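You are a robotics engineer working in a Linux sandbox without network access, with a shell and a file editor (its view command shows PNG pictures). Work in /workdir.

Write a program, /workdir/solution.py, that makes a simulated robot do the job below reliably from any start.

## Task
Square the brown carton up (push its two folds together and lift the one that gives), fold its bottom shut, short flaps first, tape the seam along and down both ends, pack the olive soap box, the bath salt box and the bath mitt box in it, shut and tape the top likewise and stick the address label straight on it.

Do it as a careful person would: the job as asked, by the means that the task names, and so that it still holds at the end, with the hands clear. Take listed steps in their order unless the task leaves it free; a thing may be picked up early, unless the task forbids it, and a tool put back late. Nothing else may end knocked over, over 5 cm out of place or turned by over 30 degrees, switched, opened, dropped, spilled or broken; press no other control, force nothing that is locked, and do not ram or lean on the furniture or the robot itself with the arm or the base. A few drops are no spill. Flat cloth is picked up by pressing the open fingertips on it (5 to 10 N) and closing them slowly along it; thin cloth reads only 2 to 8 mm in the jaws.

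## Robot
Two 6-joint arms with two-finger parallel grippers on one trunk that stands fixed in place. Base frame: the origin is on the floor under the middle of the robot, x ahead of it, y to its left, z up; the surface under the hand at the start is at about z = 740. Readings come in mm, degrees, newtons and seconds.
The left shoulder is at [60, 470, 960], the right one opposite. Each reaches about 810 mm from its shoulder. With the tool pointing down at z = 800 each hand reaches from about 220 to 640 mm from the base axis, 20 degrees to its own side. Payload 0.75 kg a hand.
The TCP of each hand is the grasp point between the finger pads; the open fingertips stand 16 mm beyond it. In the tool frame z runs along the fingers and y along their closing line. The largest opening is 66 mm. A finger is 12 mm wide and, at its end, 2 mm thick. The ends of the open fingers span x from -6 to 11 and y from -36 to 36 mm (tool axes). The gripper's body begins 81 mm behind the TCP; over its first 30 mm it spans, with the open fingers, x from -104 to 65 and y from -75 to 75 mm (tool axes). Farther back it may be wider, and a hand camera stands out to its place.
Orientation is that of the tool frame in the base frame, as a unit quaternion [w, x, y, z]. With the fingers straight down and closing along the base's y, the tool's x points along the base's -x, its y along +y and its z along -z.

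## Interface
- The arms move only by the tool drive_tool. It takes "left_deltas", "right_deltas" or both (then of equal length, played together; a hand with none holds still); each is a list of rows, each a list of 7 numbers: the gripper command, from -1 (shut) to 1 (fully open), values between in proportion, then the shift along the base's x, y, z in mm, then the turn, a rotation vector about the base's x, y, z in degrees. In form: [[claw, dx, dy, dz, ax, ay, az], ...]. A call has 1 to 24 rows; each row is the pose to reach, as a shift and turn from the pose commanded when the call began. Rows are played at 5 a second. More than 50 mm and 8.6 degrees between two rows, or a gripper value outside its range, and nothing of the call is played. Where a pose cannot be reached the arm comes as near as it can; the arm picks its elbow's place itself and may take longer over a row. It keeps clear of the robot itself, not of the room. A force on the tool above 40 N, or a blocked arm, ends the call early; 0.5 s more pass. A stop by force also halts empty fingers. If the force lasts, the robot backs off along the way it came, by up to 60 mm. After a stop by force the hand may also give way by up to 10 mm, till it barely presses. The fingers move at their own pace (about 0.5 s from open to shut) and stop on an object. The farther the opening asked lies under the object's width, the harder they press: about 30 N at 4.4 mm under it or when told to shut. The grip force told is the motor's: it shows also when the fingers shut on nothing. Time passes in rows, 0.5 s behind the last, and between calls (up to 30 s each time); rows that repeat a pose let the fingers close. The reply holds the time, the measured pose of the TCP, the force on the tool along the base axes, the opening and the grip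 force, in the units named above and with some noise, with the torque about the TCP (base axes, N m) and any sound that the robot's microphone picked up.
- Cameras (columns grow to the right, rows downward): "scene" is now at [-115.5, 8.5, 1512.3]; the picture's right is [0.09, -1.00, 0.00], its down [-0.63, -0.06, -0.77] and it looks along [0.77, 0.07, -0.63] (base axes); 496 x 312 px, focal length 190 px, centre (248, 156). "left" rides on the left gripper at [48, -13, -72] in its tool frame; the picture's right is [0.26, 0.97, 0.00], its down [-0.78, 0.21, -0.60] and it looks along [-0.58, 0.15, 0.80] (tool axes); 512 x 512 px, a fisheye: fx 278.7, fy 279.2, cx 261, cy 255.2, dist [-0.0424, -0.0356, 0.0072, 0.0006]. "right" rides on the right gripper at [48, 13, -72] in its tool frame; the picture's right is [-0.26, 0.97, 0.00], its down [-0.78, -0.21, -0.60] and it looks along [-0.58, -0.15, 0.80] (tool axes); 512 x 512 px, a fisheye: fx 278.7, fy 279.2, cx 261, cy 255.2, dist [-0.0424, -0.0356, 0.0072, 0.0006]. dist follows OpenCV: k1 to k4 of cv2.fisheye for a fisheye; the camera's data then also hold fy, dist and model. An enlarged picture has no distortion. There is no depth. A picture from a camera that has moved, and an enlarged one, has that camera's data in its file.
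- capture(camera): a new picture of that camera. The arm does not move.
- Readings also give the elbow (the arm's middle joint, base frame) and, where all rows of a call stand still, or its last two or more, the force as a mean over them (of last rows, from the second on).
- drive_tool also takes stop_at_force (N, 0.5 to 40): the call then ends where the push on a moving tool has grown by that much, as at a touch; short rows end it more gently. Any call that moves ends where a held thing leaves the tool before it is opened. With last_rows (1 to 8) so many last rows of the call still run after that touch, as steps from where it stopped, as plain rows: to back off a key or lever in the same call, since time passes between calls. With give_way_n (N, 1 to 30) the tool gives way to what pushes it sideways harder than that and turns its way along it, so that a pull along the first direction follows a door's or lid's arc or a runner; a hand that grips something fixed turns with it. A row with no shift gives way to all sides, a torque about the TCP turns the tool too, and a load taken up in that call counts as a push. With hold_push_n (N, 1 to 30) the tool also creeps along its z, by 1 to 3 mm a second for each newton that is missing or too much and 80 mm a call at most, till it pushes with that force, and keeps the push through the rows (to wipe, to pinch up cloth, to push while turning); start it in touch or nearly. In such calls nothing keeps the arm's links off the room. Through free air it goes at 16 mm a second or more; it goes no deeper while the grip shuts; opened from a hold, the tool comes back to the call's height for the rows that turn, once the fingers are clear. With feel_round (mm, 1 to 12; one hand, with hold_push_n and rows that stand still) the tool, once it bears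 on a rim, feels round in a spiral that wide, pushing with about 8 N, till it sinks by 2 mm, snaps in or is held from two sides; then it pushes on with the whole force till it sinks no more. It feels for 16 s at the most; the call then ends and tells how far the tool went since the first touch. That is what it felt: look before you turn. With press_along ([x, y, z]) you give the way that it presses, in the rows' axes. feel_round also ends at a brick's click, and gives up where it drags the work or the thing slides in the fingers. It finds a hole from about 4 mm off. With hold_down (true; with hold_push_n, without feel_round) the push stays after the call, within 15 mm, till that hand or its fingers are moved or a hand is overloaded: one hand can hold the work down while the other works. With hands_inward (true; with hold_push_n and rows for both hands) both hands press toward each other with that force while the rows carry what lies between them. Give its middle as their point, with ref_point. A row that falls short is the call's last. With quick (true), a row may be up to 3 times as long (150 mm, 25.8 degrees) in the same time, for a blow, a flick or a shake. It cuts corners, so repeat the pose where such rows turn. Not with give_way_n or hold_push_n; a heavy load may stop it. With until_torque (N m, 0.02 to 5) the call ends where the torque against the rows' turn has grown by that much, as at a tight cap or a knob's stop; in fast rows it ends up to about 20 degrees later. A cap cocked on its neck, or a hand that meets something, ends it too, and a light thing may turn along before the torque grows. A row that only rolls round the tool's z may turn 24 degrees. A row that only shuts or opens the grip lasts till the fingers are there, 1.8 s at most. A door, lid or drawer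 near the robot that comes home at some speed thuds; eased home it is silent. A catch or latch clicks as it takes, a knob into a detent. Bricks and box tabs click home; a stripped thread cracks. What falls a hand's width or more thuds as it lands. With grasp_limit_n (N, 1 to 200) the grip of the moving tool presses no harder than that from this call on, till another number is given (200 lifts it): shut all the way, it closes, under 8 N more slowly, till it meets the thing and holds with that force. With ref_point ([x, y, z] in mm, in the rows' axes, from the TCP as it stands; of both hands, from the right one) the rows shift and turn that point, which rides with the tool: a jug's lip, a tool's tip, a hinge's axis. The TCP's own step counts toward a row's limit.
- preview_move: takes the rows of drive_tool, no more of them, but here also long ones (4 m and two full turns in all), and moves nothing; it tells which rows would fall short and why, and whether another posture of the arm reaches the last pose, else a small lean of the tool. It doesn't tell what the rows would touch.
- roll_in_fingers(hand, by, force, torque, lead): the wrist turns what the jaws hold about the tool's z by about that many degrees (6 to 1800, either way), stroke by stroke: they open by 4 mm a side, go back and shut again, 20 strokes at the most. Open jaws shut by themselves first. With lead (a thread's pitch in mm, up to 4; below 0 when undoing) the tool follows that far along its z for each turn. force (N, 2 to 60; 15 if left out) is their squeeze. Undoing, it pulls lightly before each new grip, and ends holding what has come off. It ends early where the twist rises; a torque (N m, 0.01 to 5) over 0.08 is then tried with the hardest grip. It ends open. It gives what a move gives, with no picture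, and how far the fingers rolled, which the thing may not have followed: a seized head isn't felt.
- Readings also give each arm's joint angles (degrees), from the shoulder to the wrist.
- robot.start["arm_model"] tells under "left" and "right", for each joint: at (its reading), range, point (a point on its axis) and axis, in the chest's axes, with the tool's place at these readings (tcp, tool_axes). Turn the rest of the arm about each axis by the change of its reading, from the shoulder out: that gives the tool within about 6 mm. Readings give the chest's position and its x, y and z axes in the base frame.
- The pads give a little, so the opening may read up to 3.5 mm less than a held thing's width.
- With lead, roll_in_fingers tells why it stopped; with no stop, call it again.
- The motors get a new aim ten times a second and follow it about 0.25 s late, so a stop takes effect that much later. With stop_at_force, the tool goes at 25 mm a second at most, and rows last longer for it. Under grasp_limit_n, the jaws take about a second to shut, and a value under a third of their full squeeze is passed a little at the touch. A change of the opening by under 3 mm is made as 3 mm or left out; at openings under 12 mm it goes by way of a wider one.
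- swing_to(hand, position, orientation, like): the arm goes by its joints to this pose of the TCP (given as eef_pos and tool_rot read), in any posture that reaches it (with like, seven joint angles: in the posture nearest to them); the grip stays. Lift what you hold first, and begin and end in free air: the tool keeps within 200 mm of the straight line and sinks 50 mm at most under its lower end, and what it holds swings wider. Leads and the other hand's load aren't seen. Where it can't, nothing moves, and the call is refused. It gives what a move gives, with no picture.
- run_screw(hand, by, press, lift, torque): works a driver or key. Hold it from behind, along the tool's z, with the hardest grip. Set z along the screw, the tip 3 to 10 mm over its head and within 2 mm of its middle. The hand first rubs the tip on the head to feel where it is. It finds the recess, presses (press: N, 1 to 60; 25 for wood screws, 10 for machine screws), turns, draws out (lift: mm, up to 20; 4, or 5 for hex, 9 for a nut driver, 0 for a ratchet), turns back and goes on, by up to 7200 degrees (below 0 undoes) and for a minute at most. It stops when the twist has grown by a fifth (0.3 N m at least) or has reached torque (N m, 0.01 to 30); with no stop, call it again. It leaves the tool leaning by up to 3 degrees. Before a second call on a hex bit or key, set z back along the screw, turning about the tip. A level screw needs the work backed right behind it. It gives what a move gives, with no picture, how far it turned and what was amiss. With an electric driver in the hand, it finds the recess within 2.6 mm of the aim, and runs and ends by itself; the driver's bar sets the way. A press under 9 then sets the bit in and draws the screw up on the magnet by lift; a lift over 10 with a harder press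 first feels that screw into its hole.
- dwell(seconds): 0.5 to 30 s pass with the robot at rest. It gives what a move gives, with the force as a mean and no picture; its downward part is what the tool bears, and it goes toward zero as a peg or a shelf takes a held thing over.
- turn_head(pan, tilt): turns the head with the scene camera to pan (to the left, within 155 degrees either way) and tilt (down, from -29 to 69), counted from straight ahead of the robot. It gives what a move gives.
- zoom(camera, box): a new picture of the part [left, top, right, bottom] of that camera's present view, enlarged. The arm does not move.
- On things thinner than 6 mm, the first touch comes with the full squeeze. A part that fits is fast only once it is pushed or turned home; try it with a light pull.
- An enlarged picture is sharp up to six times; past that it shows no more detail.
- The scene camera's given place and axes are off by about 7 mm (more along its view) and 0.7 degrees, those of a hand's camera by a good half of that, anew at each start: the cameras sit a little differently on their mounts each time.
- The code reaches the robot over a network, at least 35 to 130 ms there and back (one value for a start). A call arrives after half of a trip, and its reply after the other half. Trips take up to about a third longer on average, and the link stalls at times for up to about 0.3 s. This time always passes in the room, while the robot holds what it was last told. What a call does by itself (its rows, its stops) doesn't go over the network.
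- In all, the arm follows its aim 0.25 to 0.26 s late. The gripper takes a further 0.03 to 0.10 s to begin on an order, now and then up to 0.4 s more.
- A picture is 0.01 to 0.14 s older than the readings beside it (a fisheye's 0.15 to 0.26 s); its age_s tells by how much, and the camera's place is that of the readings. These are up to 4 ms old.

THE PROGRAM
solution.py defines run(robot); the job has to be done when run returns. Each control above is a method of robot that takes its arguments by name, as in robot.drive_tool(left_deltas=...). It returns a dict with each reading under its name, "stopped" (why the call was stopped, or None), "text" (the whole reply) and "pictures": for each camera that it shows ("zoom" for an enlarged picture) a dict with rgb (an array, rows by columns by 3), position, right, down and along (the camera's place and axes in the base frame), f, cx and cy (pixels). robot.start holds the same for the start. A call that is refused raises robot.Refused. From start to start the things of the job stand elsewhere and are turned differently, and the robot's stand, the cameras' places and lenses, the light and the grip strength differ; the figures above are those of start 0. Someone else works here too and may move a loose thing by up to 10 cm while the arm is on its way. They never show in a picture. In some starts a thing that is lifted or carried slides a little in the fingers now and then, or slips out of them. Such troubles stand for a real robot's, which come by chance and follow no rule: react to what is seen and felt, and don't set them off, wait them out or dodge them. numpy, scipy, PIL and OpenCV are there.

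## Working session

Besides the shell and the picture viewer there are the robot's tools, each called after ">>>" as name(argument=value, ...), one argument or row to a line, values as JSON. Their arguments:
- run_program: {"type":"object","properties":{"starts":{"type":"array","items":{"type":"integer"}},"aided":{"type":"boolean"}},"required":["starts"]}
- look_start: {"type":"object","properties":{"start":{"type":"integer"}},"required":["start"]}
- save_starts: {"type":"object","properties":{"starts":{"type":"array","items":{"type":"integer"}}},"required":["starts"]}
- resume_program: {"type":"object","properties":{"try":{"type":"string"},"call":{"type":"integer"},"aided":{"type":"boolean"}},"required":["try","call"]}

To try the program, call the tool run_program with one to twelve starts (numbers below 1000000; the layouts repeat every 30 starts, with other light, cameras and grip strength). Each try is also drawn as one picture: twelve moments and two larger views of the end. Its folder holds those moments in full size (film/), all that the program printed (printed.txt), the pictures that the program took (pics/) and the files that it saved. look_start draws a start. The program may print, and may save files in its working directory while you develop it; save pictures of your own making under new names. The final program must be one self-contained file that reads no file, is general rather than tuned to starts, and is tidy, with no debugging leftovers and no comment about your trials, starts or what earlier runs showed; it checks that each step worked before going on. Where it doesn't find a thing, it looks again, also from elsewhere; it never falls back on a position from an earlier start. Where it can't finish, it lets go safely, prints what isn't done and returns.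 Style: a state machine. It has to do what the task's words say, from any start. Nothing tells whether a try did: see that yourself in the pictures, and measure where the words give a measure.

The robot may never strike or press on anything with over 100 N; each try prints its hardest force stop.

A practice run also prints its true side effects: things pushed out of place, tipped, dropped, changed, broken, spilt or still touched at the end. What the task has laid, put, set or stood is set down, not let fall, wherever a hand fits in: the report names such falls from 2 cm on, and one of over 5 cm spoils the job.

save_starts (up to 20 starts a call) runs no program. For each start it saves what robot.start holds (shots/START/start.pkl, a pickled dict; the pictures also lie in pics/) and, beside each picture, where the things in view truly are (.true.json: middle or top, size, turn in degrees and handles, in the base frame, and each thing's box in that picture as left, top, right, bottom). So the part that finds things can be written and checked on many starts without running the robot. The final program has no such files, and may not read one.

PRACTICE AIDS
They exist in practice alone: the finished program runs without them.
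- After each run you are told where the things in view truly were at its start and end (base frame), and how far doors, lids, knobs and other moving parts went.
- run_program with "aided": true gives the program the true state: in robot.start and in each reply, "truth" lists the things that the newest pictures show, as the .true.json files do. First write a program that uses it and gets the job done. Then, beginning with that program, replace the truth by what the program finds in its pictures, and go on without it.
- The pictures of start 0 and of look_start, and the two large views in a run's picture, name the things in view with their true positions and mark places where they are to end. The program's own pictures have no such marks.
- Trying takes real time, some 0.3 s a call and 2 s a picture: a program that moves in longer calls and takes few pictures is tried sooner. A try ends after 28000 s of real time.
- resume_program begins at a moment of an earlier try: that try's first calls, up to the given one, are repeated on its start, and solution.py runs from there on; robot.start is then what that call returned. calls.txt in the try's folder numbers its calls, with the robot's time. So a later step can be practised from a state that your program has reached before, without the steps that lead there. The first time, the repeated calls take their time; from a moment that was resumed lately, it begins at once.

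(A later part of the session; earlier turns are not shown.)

```bash
cd /workdir; ls; wc -l src/*.py dev.py
```

```text
__pycache__
dev.py
lib.py
lib2.py
pics
runs
shots
solution.py
src
start0
tools
v
  469 src/a_base.py
  233 src/b_model.py
  405 src/c_eye.py
  742 src/c_job.py
  134 dev.py
 1983 total
```

```bash
cd /workdir; cat src/a_base.py
```

```text
"""Squares a flat carton, tapes its bottom, packs three boxes, tapes its top and labels it.

Millimetres, degrees and newtons throughout, in the robot's base frame.
"""
import itertools
import math
import re
from dataclasses import dataclass, field, replace
from functools import cached_property

import cv2
import numpy as np
from scipy.optimize import least_squares
from scipy.spatial.transform import Rotation

# ---------------------------------------------------------------- geometry

EX, EY, EZ = np.eye(3)
LEFT, RIGHT = "left", "right"


class Trouble(Exception):
    """A step cannot be done as things stand."""


def vec(*values):
    return np.array(values, float)


def norm(v):
    return float(np.linalg.norm(v))


def unit(v):
    return np.asarray(v, float) / norm(v)


def sin(angle):
    return math.sin(math.radians(angle))


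def cos(angle):
    return math.cos(math.radians(angle))


def heading(angle):
    return vec(cos(angle), sin(angle), 0)


def bearing(v):
    return math.degrees(math.atan2(v[1], v[0]))


def wrap(angle, period=360.0):
    return (angle + period / 2) % period - period / 2


def turn_by(rotvec):
    return Rotation.from_rotvec(rotvec, degrees=True).as_matrix()


def turn(axis, angle):
    return turn_by(unit(axis) * angle)


def turn_between(start, end):
    return Rotation.from_matrix(end @ start.T).as_rotvec(degrees=True)


def tool(azimuth, tilt, roll=0.0):
    """Fingers down, their tips swung out by tilt toward azimuth, rolled about themselves."""
    return turn(EZ, azimuth) @ turn(EY, 180 - tilt) @ turn(EZ, roll)


def tool_along(fingers, closing):
    z = unit(fingers)
    y = unit(closing - z * (z @ closing))
    return np.column_stack([np.cross(y, z), y, z])


def tool_leaning(direction, lean, sideways=0.0, closing=None):
    """Fingers down, their tips swung by lean along direction and by sideways to the left of it."""
    left = np.cross(EZ, direction)
    fingers = (sin(lean) * direction - cos(lean) * EZ) * cos(sideways) + sin(sideways) * left
    return tool_along(fingers, direction * cos(lean) + EZ * sin(lean) if closing is None else closing)


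def rolled(rot, angle):
    return rot @ turn(EZ, angle)


def wrench(force, lever=(0, 0, 0)):
    return np.concatenate([force, np.cross(lever, force)])


# ---------------------------------------------------------------- arms

TABLE = 740.0
TIP = 16.0
OPENING = 66.0
SHUT, OPEN = -1.0, 1.0
UPPER_ARM, FOREARM, ELBOW_OFFSET = 305.9, 300.0, 11.31
PAD_MIDDLE = vec(3.3, 0, 0)
HAND = vec(0, 0, 199.7) + PAD_MIDDLE
JOINT_LOW, JOINT_HIGH = vec(-175, -102, 14, -172, -103, -172), vec(175, 69, 176, 172, 124, 172)
JOINT_STIFFNESS = vec(55, 265, 227, 25, 110, 10) * math.radians(1) * 1000
JOINT_STEP = vec(7, 7, 10, 14, 10, 16)
EASY_BEND, LEAST_BEND = 54.0, 36.0
MAX_ROWS = 24
NO_LOAD = np.zeros(6)
TRUNK_EDGE_X, TRUNK_EDGE_Z = 167.0, 825.0
HAND_BALLS = np.array([(0, 40, -72, 55), (0, -40, -72, 55), (-91, 0, -108, 39), (0, 0, -152, 58), (0, 0, -195, 44)])


def hand_balls(aim):
    return aim.pos + (HAND_BALLS[:, :3] - PAD_MIDDLE) @ aim.rot.T


def trunk_gap(aim):
    beyond = np.maximum(hand_balls(aim)[:, [0, 2]] - (TRUNK_EDGE_X, TRUNK_EDGE_Z), 0)
    return np.min(np.hypot(*beyond.T) - HAND_BALLS[:, 3])


def hand_gap(one, other):
    distances = np.linalg.norm(hand_balls(one)[:, None] - hand_balls(other), axis=2)
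    return np.min(distances - HAND_BALLS[:, 3:] - HAND_BALLS[:, 3])


def jaws(width):
    return float(np.clip(2 * width / OPENING - 1, SHUT, OPEN))


@dataclass
class Aim:
    """A waypoint: TCP pose, grip and the wrench that the hand exerts. None keeps the last value."""
    pos: np.ndarray = None
    rot: np.ndarray = None
    grip: float = None
    load: np.ndarray = None

    def after(self, last):
        pairs = zip(vars(self).values(), vars(last).values())
        return Aim(*(old if new is None else new for new, old in pairs))

    def toward(self, other, share):
        return Aim(self.pos + share * (other.pos - self.pos),
                   turn_by(share * turn_between(self.rot, other.rot)) @ self.rot,
                   other.grip, self.load + share * (other.load - self.load))


def filled_in(aims, last):
    """The aims, with more between those that lie far apart."""
    for i, aim in enumerate(aims):
        aim = aim.after(last)
        count = math.ceil(max(norm(aim.pos - last.pos) / 50, norm(turn_between(last.rot, aim.rot)) / 15)) if i else 1
        yield from (last.toward(aim, j / count) for j in range(1, count))
        yield (last := aim)


def tip_at(point, rot, force=(0, 0, 0), grip=None):
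    """Aim that puts the fingertips at point, where they exert force."""
    lever = TIP * rot[:, 2]
    return Aim(point - lever, rot, grip, wrench(np.asarray(force, float), lever))


class Arm:
    """Kinematics of one arm, and the commands that make up for its sag, friction and softness.

    Poses and joint angles are the true ones, which lie by offset off those that the robot reads.
    """

    def __init__(self, side):
        self.side = side
        self.sign = 1 if side == RIGHT else -1
        self.shoulder = vec(60, -470 * self.sign, 960)
        self.pos = self.rot = self.joints = self.width = self.reading = None
        self.aim = self.planned = self.commanded = self.sent = None
        self.offset, self.drag, self.trim = np.zeros((3, 6))

    def read(self, reply):
        w, x, y, z = reply[self.side + "_tool_rot"]
        self.reading = (np.array(reply[self.side + "_eef_pos"], float), Rotation.from_quat([x, y, z, w]).as_matrix(),
                        np.delete(np.array(reply[self.side + "_joint angles"], float), 2))
        self.width = reply[self.side + "_width"]
        self.pos, self.rot, self.joints = self.true_state(self.reading, self.offset)

    def true_state(self, reading, offset):
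        pos, rot, q = reading
        (read_pos, read_rot), (true_pos, true_rot) = self.chain(q)[:2], self.chain(q + offset)[:2]
        return pos + rot @ PAD_MIDDLE + true_pos - read_pos, true_rot @ read_rot.T @ rot, q + offset

    def as_read(self, q):
        return Aim(*self.chain(q - self.offset)[:2])

    def as_sent(self, q):
        read = self.as_read(q)
        return read.pos - read.rot @ PAD_MIDDLE, read.rot

    def read_short(self, point):
        """How much nearer to the trunk the robot believes the hand to be than it is, at point."""
        return max(-self.offset[0] * math.radians(1) * abs(point[1] - self.shoulder[1]), 0)

    def adopt_reading(self, grip):
        self.aim = Aim(self.pos, self.rot, grip, NO_LOAD)
        self.planned = self.commanded = self.joints
        self.sent = self.reading[:2]

    def set_offset(self, offset):
        change, self.offset = offset - self.offset, offset
        self.planned, self.commanded = self.planned + change, self.commanded + change
        self.aim = Aim(*self.chain(self.planned)[:2]).after(self.aim)
        self.pos, self.rot, self.joints = self.true_state(self.reading, offset)

    @property
    def tip(self):
        return self.pos + TIP * self.rot[:, 2]

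    @property
    def lag(self):
        return self.aim.pos - self.pos

    def chain(self, q):
        """TCP position and rotation, and each joint's axis and a point on it."""
        base = turn(EZ, self.sign * q[0])
        out, across = base[:, 0], base[:, 1]
        rise, pitch = 90 - ELBOW_OFFSET - q[1], 90 - q[1] - q[2]
        elbow = self.shoulder + UPPER_ARM * (out * cos(rise) + EZ * sin(rise))
        forearm = base @ turn(EY, -pitch) @ turn(EX, self.sign * q[3])
        wrist = elbow + FOREARM * forearm[:, 0]
        rot = forearm @ turn(EY, q[4] + 90) @ turn(EZ, self.sign * q[5])
        axes = np.array([self.sign * EZ, across, across, self.sign * forearm[:, 0], forearm[:, 1],
                         self.sign * rot[:, 2]])
        points = np.array([self.shoulder, self.shoulder, elbow, wrist, wrist, wrist])
        return wrist + rot @ HAND, rot, axes, points

    def solve(self, pos, rot, near=None, flex_sign=1):
        """Joint angles for a pose, or None; the wrist is bent as it is in near, or else by flex_sign."""
        reach = pos - rot @ HAND - self.shoulder
        span = norm(reach)
        if not 60 < span < UPPER_ARM + FOREARM - 1:
            return None
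        lift = math.acos((UPPER_ARM ** 2 + span ** 2 - FOREARM ** 2) / (2 * UPPER_ARM * span))
        bend = math.acos((UPPER_ARM ** 2 + FOREARM ** 2 - span ** 2) / (2 * UPPER_ARM * FOREARM))
        rise = math.degrees(math.asin(reach[2] / span) + lift)
        pitch = rise - 180 + math.degrees(bend)
        local = (turn(EZ, bearing(reach)) @ turn(EY, -pitch)).T @ rot
        options = []
        for side in (flex_sign, -flex_sign):
            flex = side * math.degrees(math.acos(np.clip(local[0, 2], -1, 1)))
            twist = math.degrees(math.atan2(side * local[1, 2], -side * local[2, 2]))
            roll = bearing(((turn(EX, twist) @ turn(EY, flex + 90)).T @ local)[:, 0])
            options.append(vec(self.sign * bearing(reach), 90 - ELBOW_OFFSET - rise,
                               rise + ELBOW_OFFSET - pitch, self.sign * twist, flex, self.sign * roll))
        q = options[0] if near is None else min(options, key=lambda o: abs(wrap(o[3] - near[3])))
        return q if np.all((JOINT_LOW < q - self.offset) & (q - self.offset < JOINT_HIGH)) else None

    def least_bend(self, aims, flex_sign=1, beside=None):
        """How far the elbow stays bent along aims; 0 if they cannot be followed, or not beside (other arm, its aims).

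        The robot keeps its hands off itself by its readings, so there has to be room by these as well as in truth.
        """
        others = [(aim, beside[0].as_read(beside[0].solve(aim.pos, aim.rot))) for aim in beside[1]] if beside else []
        near, least = None, 180.0
        for aim in filled_in(aims, self.aim):
            q = self.solve(aim.pos, aim.rot, near, flex_sign)
            if q is None or (near is not None and np.abs(q - near).max() > 60):
                return 0.0
            read, angles = self.as_read(q), q - self.offset
            if min(abs(q[4]), abs(angles[4])) < 10 or max(abs(angles[[3, 5]])) > 167:
                return 0.0
            if min(trunk_gap(aim) + 4, trunk_gap(read)) < 6 or any(
                    min(hand_gap(aim, other) + 8, hand_gap(read, other_read)) < 4 for other, other_read in others):
                return 0.0
            near, least = q, min(least, q[2])
        return least

    def yielding(self, q, load):
        """How far the joints give under a load."""
        pos, _, axes, points = self.chain(q)
        return (np.cross(axes, pos - points) @ load[:3] + axes @ load[3:]) / JOINT_STIFFNESS

    def sag_and_friction(self, q):
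        _, rot, axes, _ = self.chain(q)
        z, x = axes @ np.cross(EZ, rot[:, 2]), axes @ np.cross(EZ, rot[:, 0])
        upper, fore = sin(q[1] + ELBOW_OFFSET), sin(q[1] + q[2])
        sag = vec(0, 0.948 * upper + 0.78 * fore + 0.132 * z[2] - 0.168, 0.228 * fore + 0.138 * z[2] + 0.168,
                  0.468 * z[3] - 0.048 * x[3] - 0.03, 0.14 * z[4] - 0.077 * x[4] - 0.017, -0.17 * x[5] - 0.02)
        friction = vec(0.13, 0.216 + 0.519 * abs(sag[1]), 0.42, 0.15 + 0.19 * abs(sag[3]), 0.23, 0.14)
        return sag, 0.9 * friction

    def advance(self, aim, q=None):
        """Take aim as the next one, and return the joint angles to command for it."""
        q = self.solve(aim.pos, aim.rot, self.planned) if q is None else q
        if q is None:
            raise Trouble(f"the {self.side} arm cannot reach {np.round(aim.pos)}")
        loaded = q + self.yielding(q, aim.load)
        travel = loaded - self.planned - self.yielding(self.planned, self.aim.load)
        self.drag = np.clip(self.drag + travel / 0.08, -1, 1)
        self.aim, self.planned = aim, q
        sag, friction = self.sag_and_friction(q)
        return loaded - sag + friction * self.drag + self.trim

    def is_one_row(self, start, end):
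        start, end = self.as_read(start), self.as_read(end)
        return norm(end.pos - start.pos) < 45 and norm(turn_between(start.rot, end.rot)) < 7.8

    def deltas(self, rows):
        """Rows of joint angles and grip, in the form that drive_tool takes."""
        (pos, rot), poses = self.sent, [self.as_sent(row[:6]) for row in rows]
        self.commanded, self.sent = rows[-1][:6], poses[-1]
        return [[float(row[6]), *(p - pos).tolist(), *turn_between(rot, r).tolist()] for row, (p, r) in zip(rows, poses)]

    def correct(self):
        """Learn from where the joints have come to rest."""
        q = self.solve(self.pos, self.rot, self.planned)
        error = self.planned - (self.joints if q is None else q)
        for j in np.flatnonzero(np.abs(error) > 0.05):
            if error[j] * self.drag[j] > 0 and abs(self.drag[j]) > 0.5:
                self.trim[j] += np.clip(error[j], -1.5, 1.5)
            else:
                self.drag[j] = 0.8 * np.sign(error[j])


def sample(track, time):
    index = min(max(math.ceil(time - 1e-9), 1), len(track) - 1)
    share = np.clip(index - time, 0, 1)
    return np.append(track[index, :6] + share * (track[index - 1, :6] - track[index, :6]), track[index, 6])


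def eased(tracks, start, end, care):
    """Times along the arms' tracks for one call. A straight elbow that starts abruptly reads as a blow."""
    times = [start, start]
    while times[-1] < end and len(times) < MAX_ROWS + 2:
        rate = 1 / care
        for arm, track in tracks.items():
            before, here, ahead = (sample(track, t)[:6] for t in (times[-2], times[-1], times[-1] + 1))
            step = np.abs(ahead - here) + 1e-9
            speed = max((here[2] - before[2]) * np.sign(ahead[2] - here[2]), 0)
            top_speed = np.interp(here[2], (45, 60, 75, 100), (1.2, 2.4, 4.5, 10)) / care
            rate = min(rate, min(speed + top_speed / 2, top_speed) / step[2], np.min(JOINT_STEP / step))
        while not all(arm.is_one_row(*(sample(track, t)[:6] for t in (times[-1], times[-1] + rate))) for arm, track in tracks.items()):
            rate *= 0.7
        times.append(min(times[-1] + rate, end))
    return times[2:]


class Rig:
    """Both arms of the robot."""

    def __init__(self, robot):
        self.robot = robot
        self.left, self.right = Arm(LEFT), Arm(RIGHT)
        self.rips = 0
        self.read(robot.start)
        for arm in self.arms:
            arm.adopt_reading(jaws(arm.width))

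    @property
    def arms(self):
        return self.left, self.right

    def read(self, reply):
        for arm in self.arms:
            arm.read(reply)
        self.rips += len(re.findall(r"\brip\b", reply["text"]))
        return reply

    def wait(self, seconds):
        parts = math.ceil(seconds / 30)
        for _ in range(parts):
            self.read(self.robot.dwell(seconds=seconds / parts))

    def swing(self, arm, aim, flex_sign=1):
        """Through free air, by the joints."""
        aim = replace(aim.after(arm.aim), grip=arm.aim.grip)
        q = arm.solve(aim.pos, aim.rot, flex_sign=flex_sign)
        if q is None:
            raise Trouble(f"the {arm.side} arm cannot reach {np.round(aim.pos)}")
        arm.trim = np.zeros(6)
        arm.commanded = arm.advance(aim, q)
        arm.sent = pos, rot = arm.as_sent(arm.commanded)
        x, y, z, w = Rotation.from_matrix(rot).as_quat().tolist()
        try:
            reply = self.read(self.robot.swing_to(hand=arm.side, position=pos.tolist(), orientation=[w, x, y, z],
                                                  like=np.insert(q - arm.offset, 2, 0).tolist()))
        except self.robot.Refused as refusal:
            reply = {"stopped": str(refusal)}
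        if reply["stopped"]:
            self.give_up(reply["stopped"])

    def move(self, routes, step=28.0, swivel=6.0, pause=0, **options):
        """Drive the arms along their waypoints together, in rows of at most step and swivel."""
        routes = {arm: route if isinstance(route, list) else [route] for arm, route in routes.items()}
        rows = {arm: [] for arm in routes}
        for i in range(max(map(len, routes.values()))):
            legs = {arm: (arm.aim, route[min(i, len(route) - 1)].after(arm.aim)) for arm, route in routes.items()}
            count = max(max(norm(b.pos - a.pos) / step, norm(turn_between(a.rot, b.rot)) / swivel,
                            norm(b.load[:3] - a.load[:3]) / 4, 1) for a, b in legs.values())
            count = math.ceil(count - 1e-6)
            for arm, (a, b) in legs.items():
                for j in range(count):
                    rows[arm].append(np.append(arm.advance(a.toward(b, (j + 1) / count)), b.grip))
        self.play({arm: poses + poses[-1:] * pause for arm, poses in rows.items()}, options)

    def play(self, rows, options, care=1):
        """Send rows of joint angles and grip. After a stop by force, go on more gently, twice at most."""
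        tracks = {arm: np.array([np.append(arm.commanded, track[0][6]), *track]) for arm, track in rows.items()}
        end, now = len(next(iter(rows.values()))), 0.0
        while now < end:
            times = eased(tracks, now, end, care)
            deltas = {arm.side + "_deltas": arm.deltas([sample(track, t) for t in times]) for arm, track in tracks.items()}
            reply = self.read(self.robot.drive_tool(**deltas, **options))
            forced = re.search(r"row (\d+).*the force on the tool passed", reply["stopped"] or "")
            if forced and care < 4:
                return self.play(self.remainder(tracks, max(int(times[int(forced[1]) - 1]) - 2, 0)), options, 2 * care)
            if reply["stopped"] or "out of reach" in reply["text"]:
                self.give_up(reply["stopped"] or "out of reach")
            now = times[-1]

    def remainder(self, tracks, first):
        """Rows that lead both arms from where they were stopped back onto their tracks."""
        count, rows = len(next(iter(tracks.values()))) - first, {}
        for arm in self.arms:
            rest = tracks[arm][first:] if arm in tracks else np.tile(np.append(arm.commanded, arm.aim.grip), (count, 1))
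            rows[arm] = [*np.linspace(np.append(arm.joints, rest[0, 6]), rest[0], 4)[1:-1], *rest]
            arm.commanded, arm.sent = arm.joints, arm.reading[:2]
        return rows

    def give_up(self, reason):
        for arm in self.arms:
            arm.adopt_reading(arm.aim.grip)
        raise Trouble(f"a move was stopped ({reason})")

    def go(self, arm, *route, **options):
        self.move({arm: list(route)}, **options)

    def shift(self, arm, offset, **options):
        self.go(arm, Aim(arm.aim.pos + offset), **options)

    def grip(self, arm, grip, **options):
        self.go(arm, Aim(grip=grip), pause=4, **options)

    def settle(self, *arms, tolerance=1.0):
        for _ in range(4):
            astray = [arm for arm in arms if norm(arm.lag) > tolerance]
            if not astray:
                return
            if any(norm(arm.lag) > 14 for arm in astray):
                self.give_up("something is in the way")
            for arm in astray:
                arm.correct()
            self.move({arm: Aim() for arm in astray})

    def lower(self, arm, most, step=3.0):
        """Sink till the hand, or what it holds, is borne; tells whether it came to that."""
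        for _ in range(math.ceil(most / step)):
            before = arm.pos[2]
            self.shift(arm, -step * EZ, pause=1)
            if before - arm.pos[2] < 0.35 * step and arm.lag[2] < -3.5:
                return True
        return False

    def press(self, arm, force):
        """Push with the fingertips from where they are."""
        self.go(arm, tip_at(arm.pos + TIP * arm.aim.rot[:, 2], arm.aim.rot, force))

    def relax(self, *arms):
        self.move({arm: Aim(load=NO_LOAD) for arm in arms})
```

```bash
cd /workdir; cat src/b_model.py
```

```text
# ---------------------------------------------------------------- the things

LENGTH, WIDTH, HEIGHT, FLAP, CARD = 200.0, 140.0, 96.0, 70.0, 3.5
FRONT, RIGHT_WALL, BACK, LEFT_WALL = range(4)
BOTTOM, TOP = -1, 1
BACK_BOTTOM = (BACK, BOTTOM)
WORK_HEADING = 150.0


@dataclass
class Carton:
    """Origin: middle of the front wall's inner face. Axes: along it, bottom to top, and inward."""
    origin: np.ndarray
    axes: np.ndarray
    shear: float = 2.0
    flaps: dict = field(default_factory=lambda: {(w, e): 0.0 for w in range(4) for e in (BOTTOM, TOP)})

    def point(self, u, v, w):
        return self.origin + self.axes @ vec(u, v, w)

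    @property
    def middle(self):
        return self.point(WIDTH / 2 * cos(self.shear), 0, WIDTH / 2 * sin(self.shear))

    def wall_frame(self, wall):
        """Middle of a wall's inner face, the vector along it and its outward normal."""
        long, short = self.axes @ vec(LENGTH, 0, 0), self.axes @ vec(cos(self.shear), 0, sin(self.shear)) * WIDTH
        along, across = ((long, -short), (short, long), (-long, short), (-short, -long))[wall]
        return self.middle + across / 2, along, np.cross(self.axes[:, 1], unit(along))

    def flap_frame(self, flap):
        """Middle of a flap's hinge, the vector along it, the way to its free edge and its outward normal."""
        middle, along, normal = self.wall_frame(flap[0])
        axial, angle = flap[1] * self.axes[:, 1], self.flaps[flap]
        return (middle + axial * (HEIGHT / 2 - flap[0] % 2 * CARD), along, axial * cos(angle) - normal * sin(angle),
                normal * cos(angle) + axial * sin(angle))

    def panels(self):
        """Corners of the inner faces of all walls and flaps, and their outward normals."""
        short = WIDTH * vec(cos(self.shear), 0, sin(self.shear))
        starts = np.array([-LENGTH / 2 * EX, LENGTH / 2 * EX, LENGTH / 2 * EX + short, short - LENGTH / 2 * EX])
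        ends = starts[[1, 2, 3, 0]]
        outward = (ends - starts)[:, ::-1] * (1, 0, -1) / vec(LENGTH, WIDTH, LENGTH, WIDTH)[:, None]
        half = (HEIGHT / 2 - vec(0, CARD, 0, CARD))[:, None] * EY
        faces, normals = [[starts - half, ends - half, ends + half, starts + half]], [outward]
        for end in (BOTTOM, TOP):
            angles = np.radians([[self.flaps[wall, end]] for wall in range(4)])
            out, hinge = (FLAP - 1) * (end * EY * np.cos(angles) - outward * np.sin(angles)), end * half
            faces.append([starts + hinge, ends + hinge, ends + hinge + out, starts + hinge + out])
            normals.append(outward * np.cos(angles) + end * EY * np.sin(angles))
        return self.origin + np.hstack(faces).swapaxes(0, 1) @ self.axes.T, np.vstack(normals) @ self.axes.T

    def with_flaps(self, angles):
        return replace(self, flaps={**self.flaps, **angles})

    def moved(self, spot, angle):
        """The same carton, slid to spot and turned by angle."""
        spin = turn(EZ, angle)
        return replace(self, origin=np.append(spot[:2], self.middle[2]) + spin @ (self.origin - self.middle), axes=spin @ self.axes)

    def standing(self, spot, direction, bottom_up):
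        u, v = -heading(direction), -EZ if bottom_up else EZ
        moved = replace(self, origin=np.zeros(3), axes=np.column_stack([u, v, np.cross(u, v)]))
        height = HEIGHT / 2 + (FLAP if bottom_up else 2 * CARD)
        return replace(moved, origin=vec(spot[0], spot[1], TABLE + height) - moved.middle)


@dataclass(frozen=True)
class BoxKind:
    """Its length, thickness and height; its place along the carton; the hand's tilts that fit in there."""
    name: str
    colour: str
    size: tuple
    slot: float
    tilts: tuple


BOARD = (180, 220, 8)
BOX_FACES = np.array([(1, 3, 7, 5), (0, 1, 3, 2), (4, 5, 7, 6), (0, 1, 5, 4), (2, 3, 7, 6)])
BOXES = (BoxKind("olive soap box", "green", (85, 36, 56), -2, ((3, 0), (6, 3), (8, 6))),
         BoxKind("bath salt box", "pink", (70, 42, 66), 48, ((3, 10), (5, 15), (8, 20))),
         BoxKind("bath mitt box", "blue", (100, 30, 62), -50, ((3, -10), (3, -5), (3, 0), (8, 0))))


@dataclass
class Box:
    kind: BoxKind
    top: np.ndarray
    yaw: float

    @property
    def corners(self):
        signs = np.array([(i, j, k) for i in (-0.5, 0.5) for j in (-0.5, 0.5) for k in (-1, 0)])
        return self.top + signs * self.kind.size @ turn(EZ, self.yaw).T


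LABEL_LENGTH, LABEL_WIDTH, LABEL_PINCH, FEEDER_Z = 90.0, 60.0, 13.0, TABLE + 75


@dataclass
class Label:
    """Along points from the end that is pinched to the other one."""
    middle: np.ndarray
    along: np.ndarray

    @property
    def corners(self):
        across = np.cross(EZ, self.along)
        return np.array([self.middle + (i * LABEL_LENGTH * self.along + j * LABEL_WIDTH * across) / 2
                         for i, j in ((-1, -1), (1, -1), (1, 1), (-1, 1))])

    def pinched(self, grasp):
        pitch, aside, roll = grasp
        rot = tool(bearing(self.along), 90 - pitch, roll)
        return tip_at(self.middle - (LABEL_LENGTH / 2 - LABEL_PINCH) * self.along, turn(rot[:, 1] * np.sign(rot[2, 1]), aside) @ rot)


GUN_WEIGHT, ROLLER_RADIUS, GUN_TILT, GUN_LYING_Z = 5.0, 12.5, 30.0, TABLE + 29
ROLLER, GUN_MASS_CENTRE, GUN_GRASP = vec(137, -51, 0), vec(15, -5, 0), vec(-54, -18, -21)
GUN_NOSE, ROLL, ROLL_RADIUS = vec(144, -58, -29), vec(35, 8, 0), 52.5


def cylinder(middle, radius, half_length):
    return np.array([middle + radius * heading(a) + end * half_length * EZ for a in range(0, 360, 18) for end in (-1, 1)])


HANDLE_SHAPE = np.array([(x + math.copysign(dx, x + 94), -18 + y * dy, z * dz) for x in (-152, -28) for y in (-1, 1) for z in (-1, 1)
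                         for dx, dy, dz in ((3, 8, 12), (0, 11, 12), (0, 8, 15))])
HUB_SHAPE, ROLL_SHAPE = cylinder(ROLL + 25 * EZ, 37, 0.5), cylinder(ROLL, ROLL_RADIUS, 24)
ROLLER_SHAPE = cylinder(ROLLER, ROLLER_RADIUS, 25)


@dataclass
class Gun:
    """Axes: from handle to nose, from roller to blade, and upward as it lies. Once held, also the tool's pose in these."""
    origin: np.ndarray
    axes: np.ndarray
    hand_pos: np.ndarray = None
    hand_rot: np.ndarray = None

    def aim(self, roller, axes, force=(0, 0, 0), borne=1.0):
        """Aim that carries the gun with its roller at a point, where it exerts force."""
        lever = axes @ (ROLLER - self.hand_pos)
        load = wrench(borne * GUN_WEIGHT * EZ, axes @ (GUN_MASS_CENTRE - self.hand_pos)) + wrench(np.asarray(force, float), lever)
        return Aim(roller - lever, axes @ self.hand_rot, SHUT, load)

    def hanging(self, roller, run, lean, force=(0, 0, 0)):
        """The same with the nose down and the handle leaning ahead along run."""
        nose, up = -sin(lean) * run - cos(lean) * EZ, np.cross(EZ, run)
        return self.aim(roller, np.column_stack([nose, np.cross(up, nose), up]), force)

    def tipped(self, angle, height=0.0):
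        """Aim with the gun tipped up on its nose, where it lies: so its weight does not twist it in the jaws."""
        axes = turn(EZ, -0.65 * angle) @ turn(self.axes @ heading(55), angle) @ self.axes
        nose = self.origin + self.axes @ GUN_NOSE + height * EZ
        return self.aim(nose + axes @ (ROLLER - GUN_NOSE), axes, (0, 0, 0 if height else -2))


def outline(middle, yaw, size):
    """Points round a level rectangle."""
    steps = np.linspace(-0.5, 0.5, 15)
    edges = np.array([point for end in (-0.5, 0.5) for step in steps for point in ((end, step), (step, end))])
    return middle + (edges * size[:2]) @ turn(EZ, yaw)[:, :2].T


@dataclass
class Lane:
    """The free part of the table: x of its front and back, the trunk's extra due, and what bounds it on either side."""
    front: float
    back: float
    margin: float
    gun: Gun
    boxes: list

    @property
    def gun_side(self):
        return (self.gun.origin + self.gun.axes @ ROLL)[1] + ROLL_RADIUS

    @property
    def box_side(self):
        return min(box.corners[:, 1].min() for box in self.boxes)

    @property
    def board(self):
        """Points round the board that the boxes stand on."""
        return outline(np.mean([box.top for box in self.boxes], axis=0), self.boxes[0].yaw, BOARD)

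    @property
    def nearest(self):
        """Least x of a lying carton's middle that leaves room for a hand in front of it."""
        return max(self.front + 142, 450 + self.margin)

    def flat_place(self, carton):
        """Where the flat carton lies free, with room for a finger beside its right fold; None if it does so now."""
        gun = self.gun
        roll = gun.origin + (ROLL + ROLL_RADIUS * np.array([heading(a) for a in range(0, 360, 10)])) @ gun.axes.T
        handle = outline(gun.origin + gun.axes @ vec(-94, -18, 0), bearing(gun.axes[:, 0]), (118, 22))
        things = np.vstack([self.board, roll, handle])

        def cost(place):
            x, y, yaw = place
            local = (things - (x, y, 0)) @ turn(EZ, yaw)
            beyond = np.abs(local[:, :2] - (WIDTH / 2, 0)) - ((LENGTH + WIDTH) / 2, HEIGHT / 2 + FLAP)
            finger = np.hypot(local[:, 0] - LENGTH / 2 - WIDTH - 18, local[:, 1] + 34).min()
            far = x + HEIGHT / 2 + FLAP + max(-100 * cos(yaw), 240 * cos(yaw))
            lacking = vec(14 - beyond.max(axis=1).min(), 42 - finger, far + 8 - self.back, self.nearest - x - 60 * cos(yaw))
            return np.sum(np.maximum(lacking, 0) ** 2 * (1, 1, 6, 1)) + ((x - self.nearest) / 4) ** 2 + ((yaw + 90) / 1.5) ** 2 + ((y - 40) / 25) ** 2

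        x, y, yaw = min(itertools.product(range(410, 496, 6), range(-60, 280, 6), (-98, -94, -90, -86, -82)), key=cost)
        if cost((*carton.origin[:2], bearing(carton.axes[:, 0]))) > cost((x, y, yaw)) + 45:
            return Carton(vec(x, y, TABLE + CARD), turn(EZ, yaw))

    def squaring_place(self):
        low, high = self.gun_side + 205, self.box_side - 215
        x = min(self.nearest, self.back - 124)
        return vec(x, np.clip(0, low, high) if low < high else (low + high) / 2, TABLE + CARD)

    def standing_place(self, wish, leftmost):
        """A spot for the standing carton and the heading of its seam."""
        x = max(360, self.front + 86)
        y = max(min(wish - (x - 360) / 2, leftmost), self.gun.origin[1] + 192)
        return vec(x, y, TABLE), WORK_HEADING + 0.06 * max(y, 0)

    def taping_place(self):
        return self.standing_place(-5, self.box_side - 200)

    def turning_place(self):
        spot, _ = self.taping_place()
        return np.maximum(spot, (385, -np.inf, 0)), 162.0

    def packing_place(self):
        return self.standing_place(25, self.board[:, 1].min() - 122)
```

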